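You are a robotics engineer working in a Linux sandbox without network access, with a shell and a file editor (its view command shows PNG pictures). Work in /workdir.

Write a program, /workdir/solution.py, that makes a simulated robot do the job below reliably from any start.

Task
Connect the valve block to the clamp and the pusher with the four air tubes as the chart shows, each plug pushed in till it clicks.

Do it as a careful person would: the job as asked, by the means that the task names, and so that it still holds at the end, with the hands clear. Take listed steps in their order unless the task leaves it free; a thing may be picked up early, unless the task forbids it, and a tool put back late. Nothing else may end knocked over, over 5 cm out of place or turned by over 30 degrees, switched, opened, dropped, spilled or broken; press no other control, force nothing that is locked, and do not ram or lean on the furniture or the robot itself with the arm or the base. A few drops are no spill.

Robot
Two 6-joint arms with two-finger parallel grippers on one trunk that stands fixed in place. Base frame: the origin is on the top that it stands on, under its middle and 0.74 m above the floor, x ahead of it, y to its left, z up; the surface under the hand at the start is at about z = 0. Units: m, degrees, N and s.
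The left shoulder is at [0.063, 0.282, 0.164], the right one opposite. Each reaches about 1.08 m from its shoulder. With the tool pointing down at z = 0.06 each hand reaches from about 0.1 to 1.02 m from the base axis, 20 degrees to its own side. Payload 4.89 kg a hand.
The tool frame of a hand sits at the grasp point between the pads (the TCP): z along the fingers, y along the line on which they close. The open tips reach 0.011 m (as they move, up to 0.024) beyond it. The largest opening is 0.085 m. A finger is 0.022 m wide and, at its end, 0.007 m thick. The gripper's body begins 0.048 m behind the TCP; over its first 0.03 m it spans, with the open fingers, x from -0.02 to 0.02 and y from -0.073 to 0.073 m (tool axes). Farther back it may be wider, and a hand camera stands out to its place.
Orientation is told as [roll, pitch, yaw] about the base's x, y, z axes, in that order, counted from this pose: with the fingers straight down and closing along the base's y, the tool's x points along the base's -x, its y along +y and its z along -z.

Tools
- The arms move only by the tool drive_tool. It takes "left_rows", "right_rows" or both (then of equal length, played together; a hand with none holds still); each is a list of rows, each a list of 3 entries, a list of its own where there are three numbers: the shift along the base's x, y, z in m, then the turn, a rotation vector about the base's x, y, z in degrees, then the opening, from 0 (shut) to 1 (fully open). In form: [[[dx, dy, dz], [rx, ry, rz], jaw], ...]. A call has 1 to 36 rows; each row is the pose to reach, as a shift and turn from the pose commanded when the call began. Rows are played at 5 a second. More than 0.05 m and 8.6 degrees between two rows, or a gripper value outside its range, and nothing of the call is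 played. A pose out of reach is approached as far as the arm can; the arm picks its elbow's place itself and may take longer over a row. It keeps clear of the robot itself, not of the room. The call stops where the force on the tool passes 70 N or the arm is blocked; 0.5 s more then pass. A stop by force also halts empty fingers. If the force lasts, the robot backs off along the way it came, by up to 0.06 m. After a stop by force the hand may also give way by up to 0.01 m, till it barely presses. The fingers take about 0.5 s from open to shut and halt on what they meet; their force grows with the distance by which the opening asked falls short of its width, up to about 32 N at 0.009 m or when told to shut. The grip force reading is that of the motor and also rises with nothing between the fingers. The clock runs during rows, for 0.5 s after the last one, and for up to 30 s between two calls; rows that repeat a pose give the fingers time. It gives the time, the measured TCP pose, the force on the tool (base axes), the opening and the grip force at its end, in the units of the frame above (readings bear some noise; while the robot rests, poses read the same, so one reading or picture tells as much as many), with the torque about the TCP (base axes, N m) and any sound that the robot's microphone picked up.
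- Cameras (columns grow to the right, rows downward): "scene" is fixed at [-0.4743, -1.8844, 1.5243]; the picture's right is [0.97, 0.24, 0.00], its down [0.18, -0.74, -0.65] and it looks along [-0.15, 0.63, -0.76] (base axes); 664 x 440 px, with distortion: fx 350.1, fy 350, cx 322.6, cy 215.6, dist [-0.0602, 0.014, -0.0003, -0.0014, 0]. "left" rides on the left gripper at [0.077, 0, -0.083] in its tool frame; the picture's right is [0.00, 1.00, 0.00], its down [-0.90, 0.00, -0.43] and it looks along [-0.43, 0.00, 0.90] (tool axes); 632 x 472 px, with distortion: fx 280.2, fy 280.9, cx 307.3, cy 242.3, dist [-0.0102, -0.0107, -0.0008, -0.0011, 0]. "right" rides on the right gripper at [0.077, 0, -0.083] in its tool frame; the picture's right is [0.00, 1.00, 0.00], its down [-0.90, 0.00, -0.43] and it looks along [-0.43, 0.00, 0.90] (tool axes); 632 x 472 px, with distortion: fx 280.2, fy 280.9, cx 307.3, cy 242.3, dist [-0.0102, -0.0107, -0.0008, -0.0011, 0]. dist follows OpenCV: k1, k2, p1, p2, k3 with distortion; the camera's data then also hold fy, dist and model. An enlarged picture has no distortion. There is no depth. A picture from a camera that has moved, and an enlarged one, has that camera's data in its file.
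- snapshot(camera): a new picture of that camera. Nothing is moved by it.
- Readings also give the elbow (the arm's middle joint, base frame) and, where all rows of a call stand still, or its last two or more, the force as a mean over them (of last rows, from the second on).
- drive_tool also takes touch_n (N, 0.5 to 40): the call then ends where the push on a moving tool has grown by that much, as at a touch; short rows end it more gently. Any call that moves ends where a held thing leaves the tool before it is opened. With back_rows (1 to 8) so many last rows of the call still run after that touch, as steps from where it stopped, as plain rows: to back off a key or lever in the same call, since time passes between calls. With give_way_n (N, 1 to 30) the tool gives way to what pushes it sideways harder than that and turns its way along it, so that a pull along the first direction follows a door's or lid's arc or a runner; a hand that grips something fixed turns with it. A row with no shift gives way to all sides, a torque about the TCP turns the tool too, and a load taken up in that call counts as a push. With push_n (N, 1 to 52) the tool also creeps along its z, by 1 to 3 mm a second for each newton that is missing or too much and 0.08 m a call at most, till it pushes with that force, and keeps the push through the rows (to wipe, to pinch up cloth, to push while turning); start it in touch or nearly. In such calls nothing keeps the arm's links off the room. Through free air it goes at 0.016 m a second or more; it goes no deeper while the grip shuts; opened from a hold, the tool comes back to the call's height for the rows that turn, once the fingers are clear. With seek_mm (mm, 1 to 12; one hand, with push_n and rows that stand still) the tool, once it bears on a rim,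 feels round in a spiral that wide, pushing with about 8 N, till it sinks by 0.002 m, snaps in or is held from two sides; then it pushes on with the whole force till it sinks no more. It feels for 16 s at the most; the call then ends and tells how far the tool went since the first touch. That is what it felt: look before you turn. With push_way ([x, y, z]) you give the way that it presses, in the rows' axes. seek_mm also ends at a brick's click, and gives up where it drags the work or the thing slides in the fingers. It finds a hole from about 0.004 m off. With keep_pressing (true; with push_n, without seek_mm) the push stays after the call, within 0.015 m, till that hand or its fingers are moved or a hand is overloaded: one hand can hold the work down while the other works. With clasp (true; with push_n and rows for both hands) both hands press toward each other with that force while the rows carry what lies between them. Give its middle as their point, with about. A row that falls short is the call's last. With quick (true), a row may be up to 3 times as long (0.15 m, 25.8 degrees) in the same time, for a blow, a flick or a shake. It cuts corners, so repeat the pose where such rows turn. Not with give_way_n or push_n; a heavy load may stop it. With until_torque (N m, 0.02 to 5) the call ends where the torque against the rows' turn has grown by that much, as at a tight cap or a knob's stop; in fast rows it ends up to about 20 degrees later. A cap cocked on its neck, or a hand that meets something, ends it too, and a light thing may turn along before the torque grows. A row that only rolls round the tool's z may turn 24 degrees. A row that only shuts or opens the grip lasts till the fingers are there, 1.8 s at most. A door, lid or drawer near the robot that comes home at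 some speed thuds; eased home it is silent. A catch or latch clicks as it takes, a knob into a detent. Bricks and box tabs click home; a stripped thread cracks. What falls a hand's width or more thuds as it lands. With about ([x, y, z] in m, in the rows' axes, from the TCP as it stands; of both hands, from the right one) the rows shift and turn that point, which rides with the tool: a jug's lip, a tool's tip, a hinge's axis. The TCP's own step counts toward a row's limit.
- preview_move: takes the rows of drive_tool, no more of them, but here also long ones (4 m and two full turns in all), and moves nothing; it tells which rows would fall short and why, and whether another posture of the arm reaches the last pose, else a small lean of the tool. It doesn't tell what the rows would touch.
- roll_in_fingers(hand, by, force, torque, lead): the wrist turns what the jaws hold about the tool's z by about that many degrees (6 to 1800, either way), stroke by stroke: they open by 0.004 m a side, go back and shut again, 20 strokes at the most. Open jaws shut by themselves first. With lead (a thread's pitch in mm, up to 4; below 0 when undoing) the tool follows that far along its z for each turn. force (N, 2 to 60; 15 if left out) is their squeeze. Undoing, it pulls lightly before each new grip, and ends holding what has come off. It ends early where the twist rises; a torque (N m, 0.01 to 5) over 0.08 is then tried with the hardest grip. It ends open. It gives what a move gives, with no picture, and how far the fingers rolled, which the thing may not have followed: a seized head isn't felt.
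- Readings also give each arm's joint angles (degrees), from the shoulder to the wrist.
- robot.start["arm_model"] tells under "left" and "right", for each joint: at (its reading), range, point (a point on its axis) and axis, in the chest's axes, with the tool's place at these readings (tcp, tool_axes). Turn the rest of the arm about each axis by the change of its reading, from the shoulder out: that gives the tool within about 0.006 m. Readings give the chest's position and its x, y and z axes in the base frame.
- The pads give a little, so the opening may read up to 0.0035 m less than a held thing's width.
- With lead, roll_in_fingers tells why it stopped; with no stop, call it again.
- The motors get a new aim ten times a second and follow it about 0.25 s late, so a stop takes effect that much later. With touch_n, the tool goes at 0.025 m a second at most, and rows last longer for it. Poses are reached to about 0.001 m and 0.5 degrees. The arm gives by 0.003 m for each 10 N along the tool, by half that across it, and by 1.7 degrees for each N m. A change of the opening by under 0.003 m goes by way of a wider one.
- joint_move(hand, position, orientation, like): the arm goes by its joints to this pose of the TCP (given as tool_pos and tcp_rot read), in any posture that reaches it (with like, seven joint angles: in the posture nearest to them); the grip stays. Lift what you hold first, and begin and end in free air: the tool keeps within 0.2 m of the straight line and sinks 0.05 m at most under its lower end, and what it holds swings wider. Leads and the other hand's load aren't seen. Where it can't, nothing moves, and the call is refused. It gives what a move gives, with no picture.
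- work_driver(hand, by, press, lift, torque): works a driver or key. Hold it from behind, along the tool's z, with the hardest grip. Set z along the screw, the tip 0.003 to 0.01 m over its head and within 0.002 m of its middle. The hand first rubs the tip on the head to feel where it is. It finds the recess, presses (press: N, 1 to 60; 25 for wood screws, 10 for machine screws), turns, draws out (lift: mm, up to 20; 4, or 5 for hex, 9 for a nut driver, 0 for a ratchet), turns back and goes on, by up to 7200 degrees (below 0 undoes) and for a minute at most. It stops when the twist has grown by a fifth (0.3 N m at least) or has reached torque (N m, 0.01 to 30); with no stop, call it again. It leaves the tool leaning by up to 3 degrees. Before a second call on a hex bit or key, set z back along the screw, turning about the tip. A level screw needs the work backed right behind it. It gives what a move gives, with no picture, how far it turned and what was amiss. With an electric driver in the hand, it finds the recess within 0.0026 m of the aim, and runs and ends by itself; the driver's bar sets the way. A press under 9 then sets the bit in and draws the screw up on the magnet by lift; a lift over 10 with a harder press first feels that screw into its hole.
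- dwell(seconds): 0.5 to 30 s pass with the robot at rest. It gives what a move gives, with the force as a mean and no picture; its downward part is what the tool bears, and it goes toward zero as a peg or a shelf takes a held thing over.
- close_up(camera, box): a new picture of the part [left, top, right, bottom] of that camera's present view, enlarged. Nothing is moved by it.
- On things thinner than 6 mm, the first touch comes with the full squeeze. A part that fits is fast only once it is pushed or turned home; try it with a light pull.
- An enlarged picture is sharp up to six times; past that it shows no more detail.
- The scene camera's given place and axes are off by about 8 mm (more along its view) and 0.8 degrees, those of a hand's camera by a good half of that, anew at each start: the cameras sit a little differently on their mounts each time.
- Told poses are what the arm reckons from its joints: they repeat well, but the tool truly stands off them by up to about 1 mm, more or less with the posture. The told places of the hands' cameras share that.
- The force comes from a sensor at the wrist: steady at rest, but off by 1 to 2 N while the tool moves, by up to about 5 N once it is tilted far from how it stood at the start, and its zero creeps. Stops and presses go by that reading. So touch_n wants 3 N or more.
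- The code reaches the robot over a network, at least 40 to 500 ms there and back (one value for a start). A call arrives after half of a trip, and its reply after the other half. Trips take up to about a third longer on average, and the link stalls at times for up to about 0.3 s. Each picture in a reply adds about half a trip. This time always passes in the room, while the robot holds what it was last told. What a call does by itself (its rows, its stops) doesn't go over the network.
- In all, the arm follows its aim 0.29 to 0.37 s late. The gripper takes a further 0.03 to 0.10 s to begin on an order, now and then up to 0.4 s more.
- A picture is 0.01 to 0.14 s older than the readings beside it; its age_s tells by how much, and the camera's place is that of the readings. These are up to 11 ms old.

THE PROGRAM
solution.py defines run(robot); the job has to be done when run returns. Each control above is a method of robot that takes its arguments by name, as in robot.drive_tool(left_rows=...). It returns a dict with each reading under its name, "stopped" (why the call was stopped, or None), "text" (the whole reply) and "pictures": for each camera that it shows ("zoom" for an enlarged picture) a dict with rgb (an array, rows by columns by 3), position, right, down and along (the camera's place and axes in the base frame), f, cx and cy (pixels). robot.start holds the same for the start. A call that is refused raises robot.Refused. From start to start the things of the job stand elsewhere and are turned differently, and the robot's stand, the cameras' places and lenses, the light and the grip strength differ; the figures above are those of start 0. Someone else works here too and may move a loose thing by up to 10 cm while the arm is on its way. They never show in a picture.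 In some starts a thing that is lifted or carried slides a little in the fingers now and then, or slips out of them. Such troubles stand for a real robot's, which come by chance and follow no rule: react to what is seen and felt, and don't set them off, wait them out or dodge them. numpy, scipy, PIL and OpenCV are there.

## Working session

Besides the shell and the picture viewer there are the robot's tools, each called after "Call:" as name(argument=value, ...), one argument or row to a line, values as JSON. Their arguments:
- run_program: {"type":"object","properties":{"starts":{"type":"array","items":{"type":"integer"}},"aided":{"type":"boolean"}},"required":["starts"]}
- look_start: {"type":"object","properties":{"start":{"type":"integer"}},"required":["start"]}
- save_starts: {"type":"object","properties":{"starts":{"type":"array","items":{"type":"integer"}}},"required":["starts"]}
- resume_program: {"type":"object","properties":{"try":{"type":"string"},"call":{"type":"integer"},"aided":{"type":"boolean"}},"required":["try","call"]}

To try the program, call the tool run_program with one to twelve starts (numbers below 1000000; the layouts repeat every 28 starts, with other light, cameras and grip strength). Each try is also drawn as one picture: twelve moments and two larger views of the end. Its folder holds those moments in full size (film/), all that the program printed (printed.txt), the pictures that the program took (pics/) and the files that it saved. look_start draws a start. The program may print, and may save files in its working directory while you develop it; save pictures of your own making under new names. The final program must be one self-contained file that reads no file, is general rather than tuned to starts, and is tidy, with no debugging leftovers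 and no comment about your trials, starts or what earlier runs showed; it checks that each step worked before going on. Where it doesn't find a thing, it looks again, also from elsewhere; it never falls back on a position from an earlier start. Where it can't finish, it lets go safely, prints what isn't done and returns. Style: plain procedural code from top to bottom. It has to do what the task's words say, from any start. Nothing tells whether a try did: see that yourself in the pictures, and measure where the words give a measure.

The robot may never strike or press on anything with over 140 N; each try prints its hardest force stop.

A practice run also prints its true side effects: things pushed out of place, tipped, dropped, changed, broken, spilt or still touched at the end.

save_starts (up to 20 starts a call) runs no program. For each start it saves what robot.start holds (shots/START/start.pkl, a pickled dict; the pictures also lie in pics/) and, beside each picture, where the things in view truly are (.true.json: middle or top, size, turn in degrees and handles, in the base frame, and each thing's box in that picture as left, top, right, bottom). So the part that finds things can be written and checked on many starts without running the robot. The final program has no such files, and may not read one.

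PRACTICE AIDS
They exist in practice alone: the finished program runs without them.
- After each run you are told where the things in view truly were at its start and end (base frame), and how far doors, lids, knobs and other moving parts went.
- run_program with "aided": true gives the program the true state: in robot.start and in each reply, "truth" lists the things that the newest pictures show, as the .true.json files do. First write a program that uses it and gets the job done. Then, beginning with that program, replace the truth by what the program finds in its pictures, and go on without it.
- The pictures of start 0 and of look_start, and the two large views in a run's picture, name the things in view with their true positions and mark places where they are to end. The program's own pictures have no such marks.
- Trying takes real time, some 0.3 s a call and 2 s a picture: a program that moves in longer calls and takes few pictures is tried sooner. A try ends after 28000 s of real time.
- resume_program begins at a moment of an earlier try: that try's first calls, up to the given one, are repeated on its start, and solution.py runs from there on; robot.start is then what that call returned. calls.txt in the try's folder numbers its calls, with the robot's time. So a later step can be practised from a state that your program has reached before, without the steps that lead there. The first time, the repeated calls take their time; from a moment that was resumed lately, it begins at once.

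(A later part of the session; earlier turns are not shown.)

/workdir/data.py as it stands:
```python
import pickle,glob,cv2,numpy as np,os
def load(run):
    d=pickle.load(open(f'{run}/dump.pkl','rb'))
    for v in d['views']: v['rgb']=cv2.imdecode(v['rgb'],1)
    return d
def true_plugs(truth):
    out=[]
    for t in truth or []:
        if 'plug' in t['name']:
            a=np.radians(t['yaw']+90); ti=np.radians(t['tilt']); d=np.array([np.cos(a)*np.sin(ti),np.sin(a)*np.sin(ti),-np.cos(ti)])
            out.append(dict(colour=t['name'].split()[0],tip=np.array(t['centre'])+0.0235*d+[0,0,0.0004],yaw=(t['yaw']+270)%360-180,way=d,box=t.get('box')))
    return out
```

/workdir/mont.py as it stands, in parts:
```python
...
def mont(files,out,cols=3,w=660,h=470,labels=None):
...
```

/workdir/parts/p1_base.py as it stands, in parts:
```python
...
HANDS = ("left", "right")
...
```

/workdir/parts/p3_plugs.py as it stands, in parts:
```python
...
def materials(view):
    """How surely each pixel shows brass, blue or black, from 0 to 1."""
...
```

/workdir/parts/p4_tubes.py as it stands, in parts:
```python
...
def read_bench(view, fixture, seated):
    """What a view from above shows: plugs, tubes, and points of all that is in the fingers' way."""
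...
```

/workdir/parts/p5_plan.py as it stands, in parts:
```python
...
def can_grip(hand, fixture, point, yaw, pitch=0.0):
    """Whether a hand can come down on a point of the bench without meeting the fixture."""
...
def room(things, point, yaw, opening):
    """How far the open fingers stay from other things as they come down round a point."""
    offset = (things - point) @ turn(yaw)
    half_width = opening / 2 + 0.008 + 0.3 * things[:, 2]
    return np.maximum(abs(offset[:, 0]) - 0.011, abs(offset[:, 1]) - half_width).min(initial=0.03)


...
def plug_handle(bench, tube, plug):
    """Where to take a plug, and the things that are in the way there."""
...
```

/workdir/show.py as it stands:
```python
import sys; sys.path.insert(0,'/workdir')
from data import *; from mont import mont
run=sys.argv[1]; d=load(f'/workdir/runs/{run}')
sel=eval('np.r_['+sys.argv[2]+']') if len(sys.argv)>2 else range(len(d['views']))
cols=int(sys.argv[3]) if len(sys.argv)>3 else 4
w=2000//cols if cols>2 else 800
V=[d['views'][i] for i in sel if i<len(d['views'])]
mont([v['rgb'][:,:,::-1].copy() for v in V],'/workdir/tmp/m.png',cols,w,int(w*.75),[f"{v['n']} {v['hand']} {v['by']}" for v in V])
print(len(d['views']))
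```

```bash
cd /workdir; cat runs/013_start0/log.txt; echo; cut -c1-260 runs/013_start11/log.txt; tail -22 runs/013_start0/calls.txt | cut -c1-200
```

```text
calibrated left 6 35 [0.4042 0.0302 0.0846] [0.0015 -0.0001 -0.0027 0.0089 -0.0053 0.0108] 0.09153

calibrated left 6 31 [0.3038 -0.0197 0.008] [0.0007 0.0016 -0.0035 0.0025 -0.0023 0.0102] 0.1182
calibrated right 6 32 [0.3047 -0.0187 0.1074] [-0.0009 -0.0012 0.0047 -0.0114 0.0021 -0.0044] 0.1048
 move (4, black, PUSHER OPEN) 13 {hand:right, point:[0.1434 -0.0627 0.003], yaw:9.73, pitch:0, opening:0.022, slack:0.03, port:None, cost:-0.04154} ([0.1834 -0.0227 0.003], 9.73)
  gap 0.0056
  carried None 0.0056 [-0.6 0.2 -0.3] 
 move (4, black, PUSHER OPEN) 14 {hand:right, point:[0.1824 -0.0199 0.003], yaw:7.901, pitch:0, opening:0.022, slack:0.03, port:None, cost:-0.2104} ([0.1824 -0.0599 0.003], 7.901)
  gap 0.0056
  carried None 0.0056 [0.2 0.3 1.7] 
 move (4, black, PUSHER OPEN) 15 {hand:right, point:[0.2269 -0.0597 0.0075], yaw:-5.571, pitch:0, opening:0.032, slack:0, port:4, cost:0.2584} None
  hover (([0.0008 0.0007 0], -1.538))
  gap 0.0168
  carried None 0.0168 [0 0.6 1.2] 
  tip [30 1.515 -17.81] ([31.5 0 -16.8], -0)
  in None 0.004953 [-3.5 1.8 1.6] 
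  home stopped in row 9 (right hand): the force on the tool changed by as much as was asked; the commanded pose now lies on the row's line, as far along as the tool got 0.01255 [-1.1 1.8 0.9] snap
 move (4, black, PUSHER OPEN) 18 {hand:right, point:[0.2257 -0.2516 0.0075], yaw:-16.85, pitch:20, opening:0.032, slack:0, port:None, cost:1.824} ([0.1857 -0.1716 0.0075], 43.15)
  hover (([0.0005 0.0002 0], 1.75))
  gap 0.0149
  carried None 0.0149 [0.8 -0.7 1.2] 
 move (4, black, PUSHER OPEN) 20 {hand:right, point:[0.2152 -0.2703 0.003], yaw:-31.39, pitch:20, opening:0.022, slack:0.03, port:None, cost:2.089} ([0.1986 -0.2319 0.003], 28.61)
  gap 0.0053
  carried None 0.0053 [-0.1 -0.8 0.9] 
 move (4, black, PUSHER OPEN) 21 {hand:right, point:[0.2023 -0.2409 0.003], yaw:-11.89, pitch:20, opening:0.022, slack:0.03, port:None, cost:0.4283} ([0.2023 -0.2209 0.003], -11.89)
  gap 0.0053
  carried None 0.0053 [-1.1 -1.3 1] 
 move (4, black, PUSHER OPEN) 22 {hand:right, point:[0.2569 -0.2435 0.0075], yaw:-1.525, pitch:0, opening:0.032, slack:0, port:PUSHER OPEN, cost:0} None
  hover (([0.0009 0.0001 0], 0.8512))
  gap 0.0161
  carried None 0.0161 [0.4 0.6 1.1] 
  tip [29.94 1.283 -18.08] ([30.9 -0.2 -16.8], -0)
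  in None 0.005062 [-3.5 0.9 0.5] 
  home stopped in row 9 (right hand): the force on the tool changed by as much as was asked; the commanded pose now lies on the row's line, as far along as the tool got 0.01246 [-1.3 0.6 0.8] snap
 move (3, blue, PUSHER SHUT) 25 {hand:right, point:[0.2318 -0.1648 0.0075], yaw:-32.71, pitch:0, opening:0.032, slack:0, port:3, cost:0} None
  hover (([0.0006 0.0001 0], -0.07952))
  gap 0.0168
  carried None 0.0156 [-1.6 -19.8 2.9] 
  tip [29.96 2.572 -6.126] ([27 -5.2 -1.5], 30)
  carried None 0.0149 [0.4 0.6 -0.4] 
 move (3, blue, PUSHER SHUT) 28 {hand:right, point:[0.1839 -0.1338 0.003], yaw:-20.84, pitch:0, opening:0.022, slack:0.048, port:None, cost:0.9762} ([0.1726 -0.1426 0.003], 9.157)
  gap 0.0056
  carried None 0.0056 [-0.6 0.8 1] 
 move (3, blue, PUSHER SHUT) 29 {hand:right, point:[0.2301 -0.1532 0.0075], yaw:-20.11, pitch:0, opening:0.025, slack:0, port:3, cost:2.074} None
  hover (([0.0003 -0.0001 0], -0.3332))
  gap 0.0168
  carried None 0.0151 [-0.5 -18.1 3.5] 
  tip [29.96 2.128 -6.62] ([28.7 -4.7 -3.9], 27)
  carried None 0.0149 [0.5 1.2 0.2] 
 move (3, blue, PUSHER SHUT) 32 {hand:right, point:[0.1764 -0.1316 0.003], yaw:-6.631, pitch:0, opening:0.022, slack:0.048, port:None, cost:1.05} ([0.1364 -0.0716 0.003], -6.631)
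  gap 0.0053
  carried None 0.0053 [0.8 0.4 0.4] 
 move (3, blue, PUSHER SHUT) 33 {hand:right, point:[0.1957 -0.0893 0.0075], yaw:-23.67, pitch:0, opening:0.032, slack:0, port:3, cost:0} None
  hover (([-0.001 0.0007 0], -0.2219))
  gap 0.0168
  carried None 0.0168 [-0.2 -0.1 1] 
  tip [30.06 1.532 -16.67] ([31.4 -0 -16], -0)
  in None 0.0044 [-4.9 1.2 2.2] 
  home stopped in row 9 (right hand): the force on the tool changed by as much as was asked; the commanded pose now lies on the row's line, as far along as the tool got 0.0114 [-0.7 1.3 1.6] snap
 move (3, blue, PUSHER SHUT) 36 {hand:right, point:[0.1364 -0.2334 0.0075], yaw:-65.14, pitch:-20, opening:0.032, slack:0, port:None, cost:1.118} ([0.1564 -0.1534 0.0075], -65.14)
  hover (([0.0004 0.0001 0], 0.2274))
  gap 0.0168
  carried None 0.0168 [1.4 -0.4 1.1] 
 move (3, blue, PUSHER SHUT) 38 {hand:right, point:[0.1386 -0.1727 0.003], yaw:-70.39, pitch:0, opening:0.022, slack:0.066, port:None, cost:1.501} ([0.1151 -0.146 0.003], -40.39)
  gap 0.0053
  carried None 0.0053 [1.3 0.6 1.1] 
 move (3, blue, PUSHER SHUT) 39 {hand:right, point:[0.1868 -0.1832 0.0075], yaw:-21.04, pitch:0, opening:0.032, slack:0, port:PUSHER SHUT, cost:0.3747} None
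  hover (([0.0002 0.0003 0], -0.08215))
  gap 0.0163
  carried None 0.0163 [0.1 0.5 1.4] 
  tip [30.06 1.551 -17.68] ([30.6 -0 -16.7], -0)
  in None 0.005476 [-3.2 -1.6 -1] 
  home stopped in row 9 (right hand): the force on the tool changed by as much as was asked; the commanded pose now lies on the row's line, as far along as the tool got 0.01298 [-1.3 -0.4 0.4] snap
 move (1, black, CLAMP OPEN) 43 {hand:right, point:[0.1827 0.1292 0.0075], yaw:32.17, pitch:20, opening:0.032, slack:0, port:None, cost:0.2664} ([0.2227 0.1092 0.0075], 32.17)
  hover (([-0.0002 0.0003 0], 0.0781))
  gap 0.0168
  carried None 0.0168 [-0.8 0 0.9] 
 move (1, black, CLAMP OPEN) 45 {hand:right, point:[0.2154 0.1063 0.0075], yaw:31.61, pitch:0, opening:0.032, slack:0, port:1, cost:0.3376} None
  hover (([-0.0001 0.0005 0], 0.5543))
  gap 0.0168
  carried None 0.0168 [0.5 1.6 1.1] 
  tip [29.96 1.261 -19.37] ([30.4 -0.2 -17.1], -0)
  in None 0.003778 [-4.6 2.9 0.2] 
  home stopped in row 9 (right hand): the force on the tool changed by as much as was asked; the commanded pose now lies on the row's line, as far along as the tool got 0.01298 [-0.6 0.8 0.6] snap
 no move
 move (2, blue, CLAMP SHUT) 49 {hand:left, point:[0.1639 0.0406 0.0075], yaw:-16.89, pitch:0, opening:0.025, slack:0, port:2, cost:0.3286} None
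  hover (([-0.0005 -0.0009 0], 0.5667))
  gap 0.0168
  carried None 0.0168 [0.1 0 0.4] 
  tip [29.97 0.0697 -18.53] ([32.1 -0.2 -16.8], -0)
  in None 0.005145 [-2.8 -0.3 0.1] 
  home None 0.01225 [-19.1 -1.8 2.7] snap
 move (2, blue, CLAMP SHUT) 52 {hand:left, point:[0.2123 0.1968 0.0075], yaw:35.02, pitch:20, opening:0.032, slack:0, port:None, cost:-0.02489} ([0.2323 0.1968 0.0075], 5.023)
  hover (([0.0003 0.0008 0], -0.6714))
  gap 0.0168
  carried None 0.0168 [0.7 0.4 -1.2] 
 move (2, blue, CLAMP SHUT) 54 {hand:right, point:[0.2269 0.1939 0.0075], yaw:29.95, pitch:0, opening:0.032, slack:0, port:CLAMP SHUT, cost:1.008} None
  hover (([0.0014 0.0012 0], -0.8509))
  gap 0.0163
  carried None 0.0163 [0.3 0.4 0.6] 
  tip [29.96 1.336 -18.56] ([30.3 -0.7 -17.1], -0)
  in None 0.004409 [-4.6 2.6 -1.1] 
  home None 0.01311 [-15.3 1.8 0.5] snap
 move (1, black, CLAMP OPEN) 57 {hand:right, point:[0.1352 0.095 0.008], yaw:-50.77, pitch:20, opening:0.022, slack:0.138, port:None, cost:4.521} ([0.1626 -0.0282 0.008], -80.77)
  gap 0.0048
  carried None 0.0048 [10.5 13.2 1.4] 
 not found from (0.1725, 0.03, 0.27) 0 2
 not found from (0.27, 0.02, 0.31) 1 0
 no move
 not found from (0.1725, 0.03, 0.27) 0 2
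 not found from (0.27, 0.02, 0.31) 1 0
 no move
11 17.1 s preview_move
12 20.2 s drive_tool
13 20.5 s snapshot
14 20.9 s preview_move
15 23.0 s drive_tool
16 23.2 s snapshot
17 23.7 s preview_move
18 25.6 s drive_tool
19 25.8 s snapshot
20 26.3 s preview_move
21 29.0 s drive_tool
22 29.2 s snapshot
23 30.0 s preview_move
24 30.2 s preview_move
25 30.6 s preview_move
26 30.8 s preview_move
27 31.0 s preview_move
28 31.3 s preview_move
29 31.6 s preview_move
30 31.8 s preview_move
31 32.1 s preview_move
32 32.3 s preview_move
```

```bash
cd /workdir && ls -l --time-style=full-iso runs/013_start*/ | awk '{print $7,$9}' | head -30; ls -l --time-style=full-iso runs/013_start11/pics | awk 'NR%16==2{print $7,$9}'; python3 - <<'E'
import collections
t0=0;T=collections.defaultdict(list)
for l in open('runs/013_start11/calls.txt'):
    p=l.split()
    try: t=float(p[1])
    except: continue
    T[p[3]].append(t-t0); t0=t
for k,v in T.items(): print(k,len(v),round(sum(v)))
E
sed -n 40,85p runs/013_start11/calls.txt | awk '{printf "%s %s %s | ", $1,$2,$4}'; python3 show.py 013_start11 13,15,18,20,25,27,28,33,36,43,48,49,52,57,60,66 4
```

```text
 
 
00:00:00.000000000 calls.txt
12:02:16.374879326 dump.pkl
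12:02:28.402246510 film
00:00:00.000000000 film.png
12:02:08.972081465 log.txt
12:02:08.501790744 pics
12:02:16.378245935 printed.txt
12:01:14.238084785 solution.py
 
 
 
00:00:00.000000000 calls.txt
12:20:20.950297784 dump.pkl
12:20:51.262299233 film
00:00:00.000000000 film.png
12:20:01.450433800 log.txt
12:20:15.551651542 pics
12:20:20.142297746 printed.txt
12:01:16.401792469 solution.py
 
 
 
00:00:00.000000000 calls.txt
12:02:13.223932220 dump.pkl
12:02:25.910246391 film
00:00:00.000000000 film.png
12:02:08.647662121 log.txt
12:02:08.163548690 pics
00:00:00.000000000 000_left.json
00:00:00.000000000 023_left.json
00:00:00.000000000 053_right.json
00:00:00.000000000 127_right.json
00:00:00.000000000 184_right.json
00:00:00.000000000 229_right.json
00:00:00.000000000 280_right.json
00:00:00.000000000 319_left.json
00:00:00.000000000 361_right.json
drive_tool 218 563
snapshot 57 4
preview_move 40 26
close_up 9 1
40 44.3 drive_tool | 41 44.4 snapshot | 42 44.7 preview_move | 43 47.8 drive_tool | 44 47.9 snapshot | 45 50.7 drive_tool | 46 50.7 snapshot | 47 52.2 preview_move | 48 54.8 drive_tool | 49 58.1 drive_tool | 50 60.0 drive_tool | 51 62.0 drive_tool | 52 63.7 drive_tool | 53 65.6 drive_tool | 54 67.4 drive_tool | 55 69.5 drive_tool | 56 69.6 snapshot | 57 71.2 preview_move | 58 73.9 drive_tool | 59 77.2 drive_tool | 60 79.2 drive_tool | 61 81.1 drive_tool | 62 82.8 drive_tool | 63 84.8 drive_tool | 64 86.5 drive_tool | 65 88.9 drive_tool | 66 88.9 snapshot | 67 90.0 preview_move | 68 92.4 drive_tool | 69 92.4 snapshot | 70 96.0 drive_tool | 71 98.2 drive_tool | 72 101.2 drive_tool | 73 101.2 close_up | 74 103.7 drive_tool | 75 106.3 drive_tool | 76 107.6 drive_tool | 77 109.6 drive_tool | 78 110.9 drive_tool | 79 112.9 drive_tool | 80 112.9 snapshot | 81 114.3 preview_move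 | 82 116.4 drive_tool | 83 116.5 snapshot | 84 120.1 drive_tool | 85 122.1 drive_tool | 66
```

View /workdir/tmp/m.png

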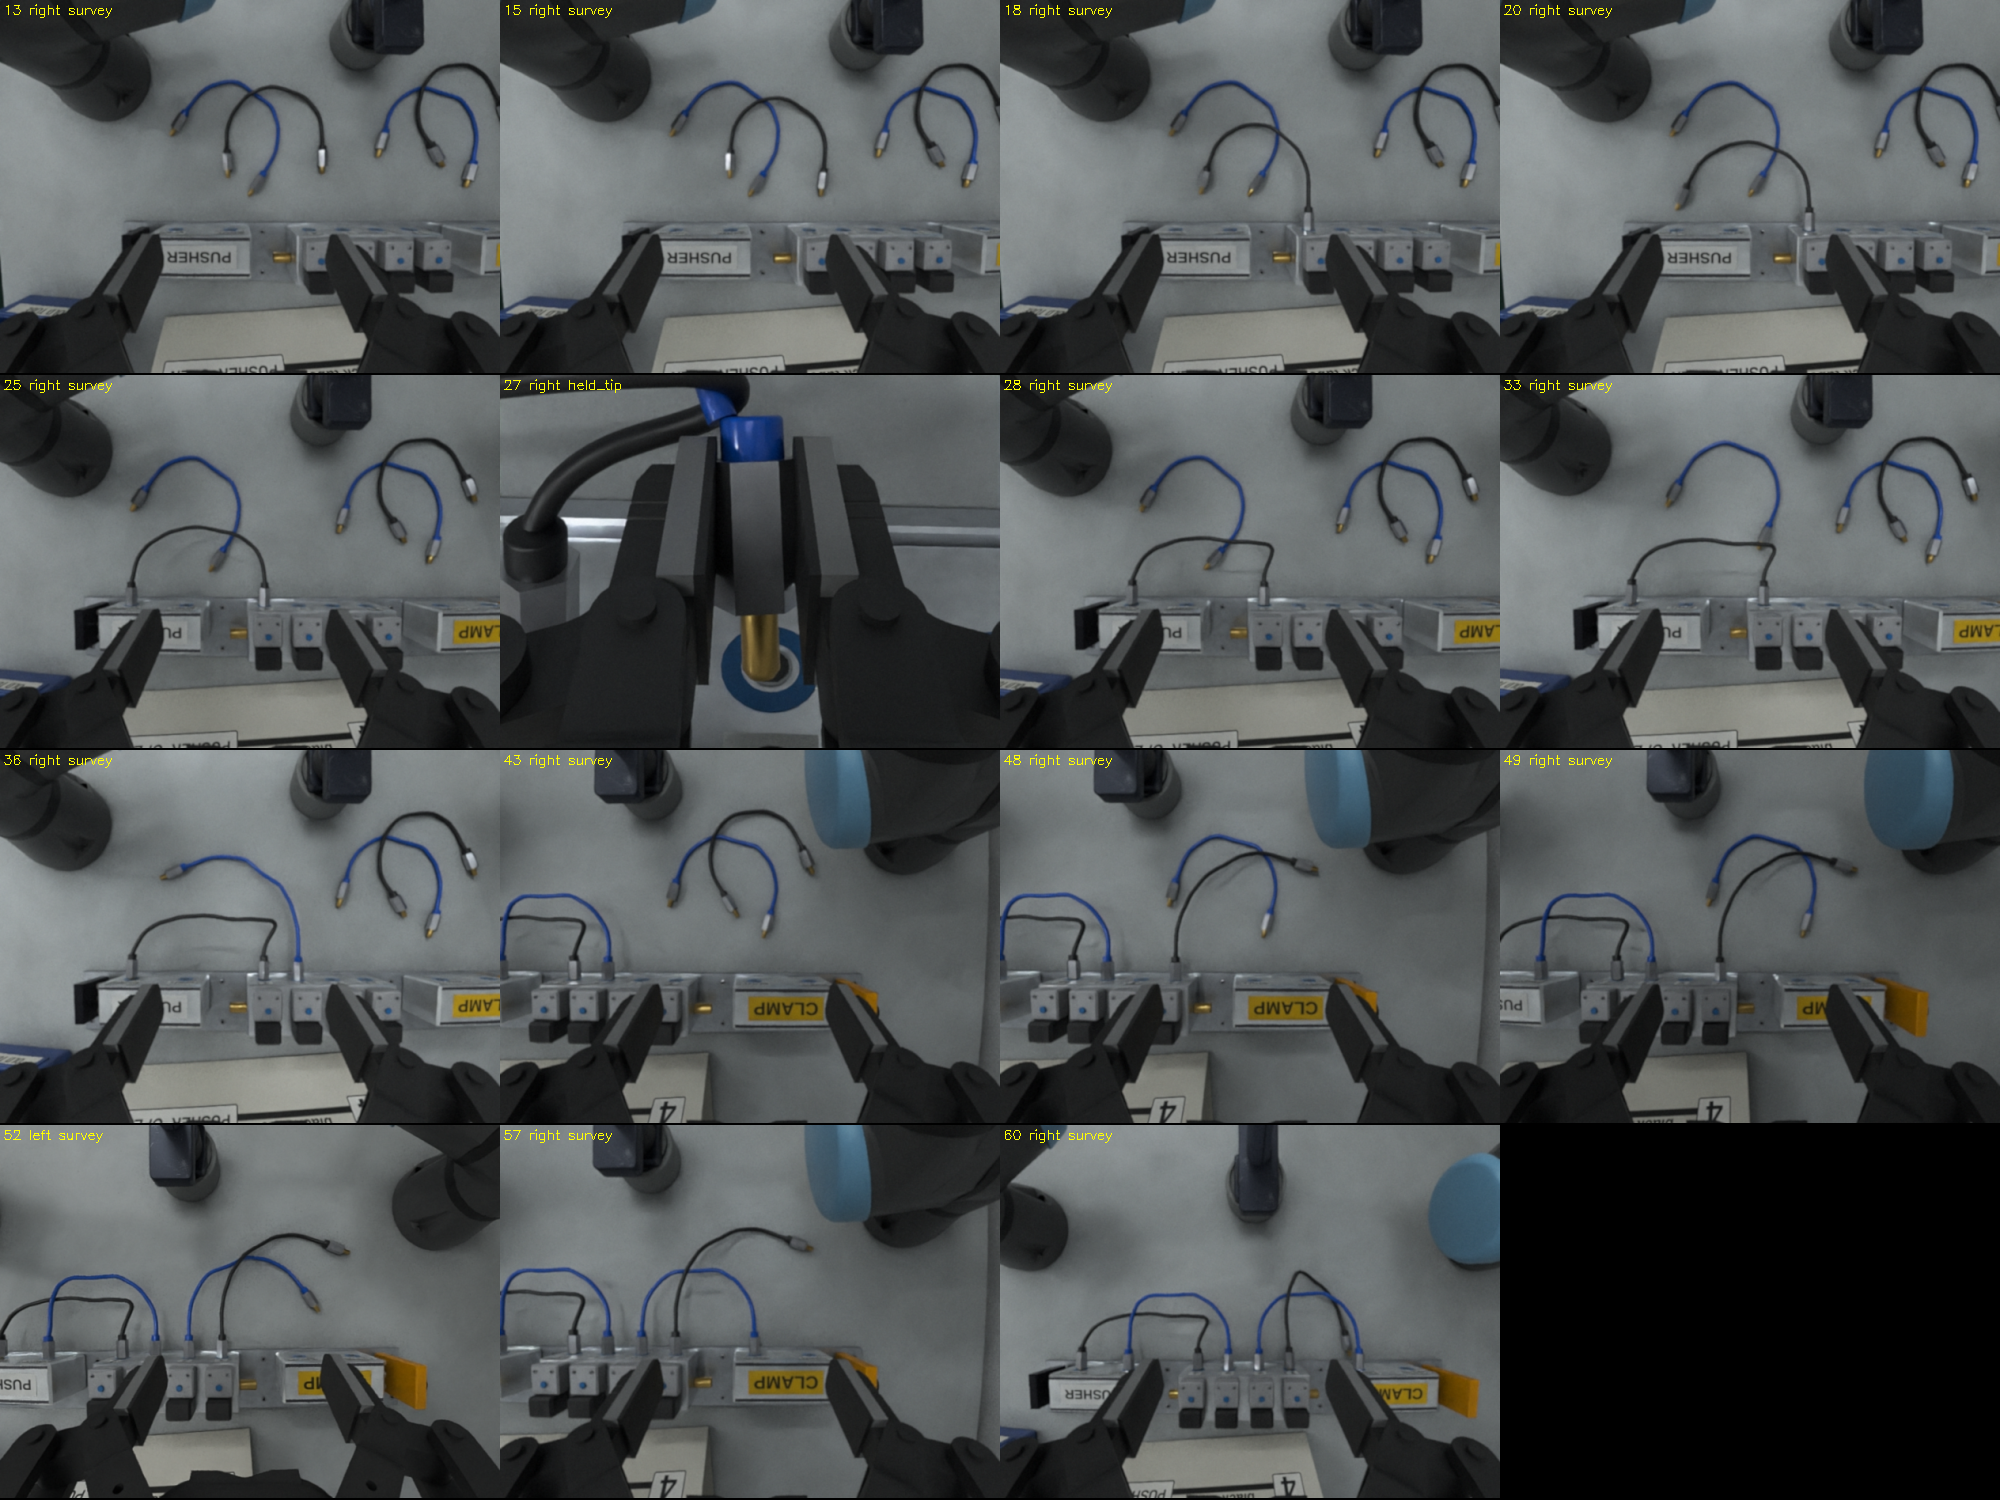

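```bash
cd /workdir && cat > tmp/e6.py <<'E'
import sys,time; sys.path.insert(0,'.')
from data import *; from mont import mont; from build import lib,draw
g=lib(); globals().update(g)
np.set_printoptions(precision=3,suppress=True)
d=load(f'runs/013_start11'); job=dict(d['job'],hand='right',misses=[],seated={})
ims=[]
for n,seated in ((13,{}),(18,{'4':'black'}),(48,{'4':'black','PUSHER OPEN':'black','3':'blue','PUSHER SHUT':'blue','1':'black'})):
    v=d['views'][n]; b=read_bench(v,job['fixture']['right'],seated)
    m=materials(v); im=v['rgb'][:,:,::-1].copy()
    im2=(np.dstack([m['blue'],m['brass'],m['black']])*255).astype(np.uint8)
    ims+= [cv2.resize(x[40:310,160:620],None,fx=2,fy=2) for x in (im,im2)]
    for t in b['tubes']:
        for p in t['ends']:
            if 'port' in p: continue
            h=plug_handle(b,t,p); print(n,p['colour'],h['point'],round(h['yaw']),round(room(h['things'],h['point'],h['yaw'],h['opening']),4),[[int(can_grip(x,b['fixture'],h['point'],h['yaw'],pi)) for pi in (0,20,-20)] for x in HANDS])
mont(ims,'tmp/m.png',2,920,540)
E
python3 tmp/e6.py
```

```text
13 blue [ 0.135 -0.293  0.007] -34 0.03 [[0, 0, 0], [0, 0, 0]]
13 blue [ 0.233 -0.165  0.007] -33 0.0177 [[1, 0, 0], [1, 0, 1]]
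13 blue [0.163 0.039 0.007] -15 0.0008 [[1, 1, 0], [0, 1, 0]]
13 blue [0.212 0.194 0.007] -14 0.0063 [[0, 1, 0], [0, 1, 0]]
13 black [ 0.191 -0.061  0.007] 1 -0.0102 [[1, 1, 0], [1, 1, 1]]
13 black [ 0.198 -0.217  0.007] 2 0.0198 [[0, 1, 0], [0, 1, 0]]
18 black [ 0.226 -0.252  0.007] -17 0.03 [[0, 1, 0], [0, 1, 0]]
18 blue [ 0.135 -0.293  0.007] -34 0.03 [[0, 0, 0], [0, 0, 0]]
18 blue [ 0.232 -0.165  0.007] -33 0.0267 [[1, 0, 0], [1, 0, 1]]
18 blue [0.163 0.039 0.007] -15 -0.0048 [[1, 1, 0], [0, 1, 0]]
18 blue [0.212 0.194 0.007] -14 0.0033 [[0, 1, 0], [0, 1, 0]]
48 black [0.123 0.247 0.007] 74 0.0144 [[0, 0, 0], [0, 0, 0]]
48 blue [0.164 0.041 0.007] -17 0.0046 [[1, 1, 1], [0, 1, 0]]
48 blue [0.213 0.195 0.007] -16 0.03 [[0, 1, 0], [0, 1, 0]]
```

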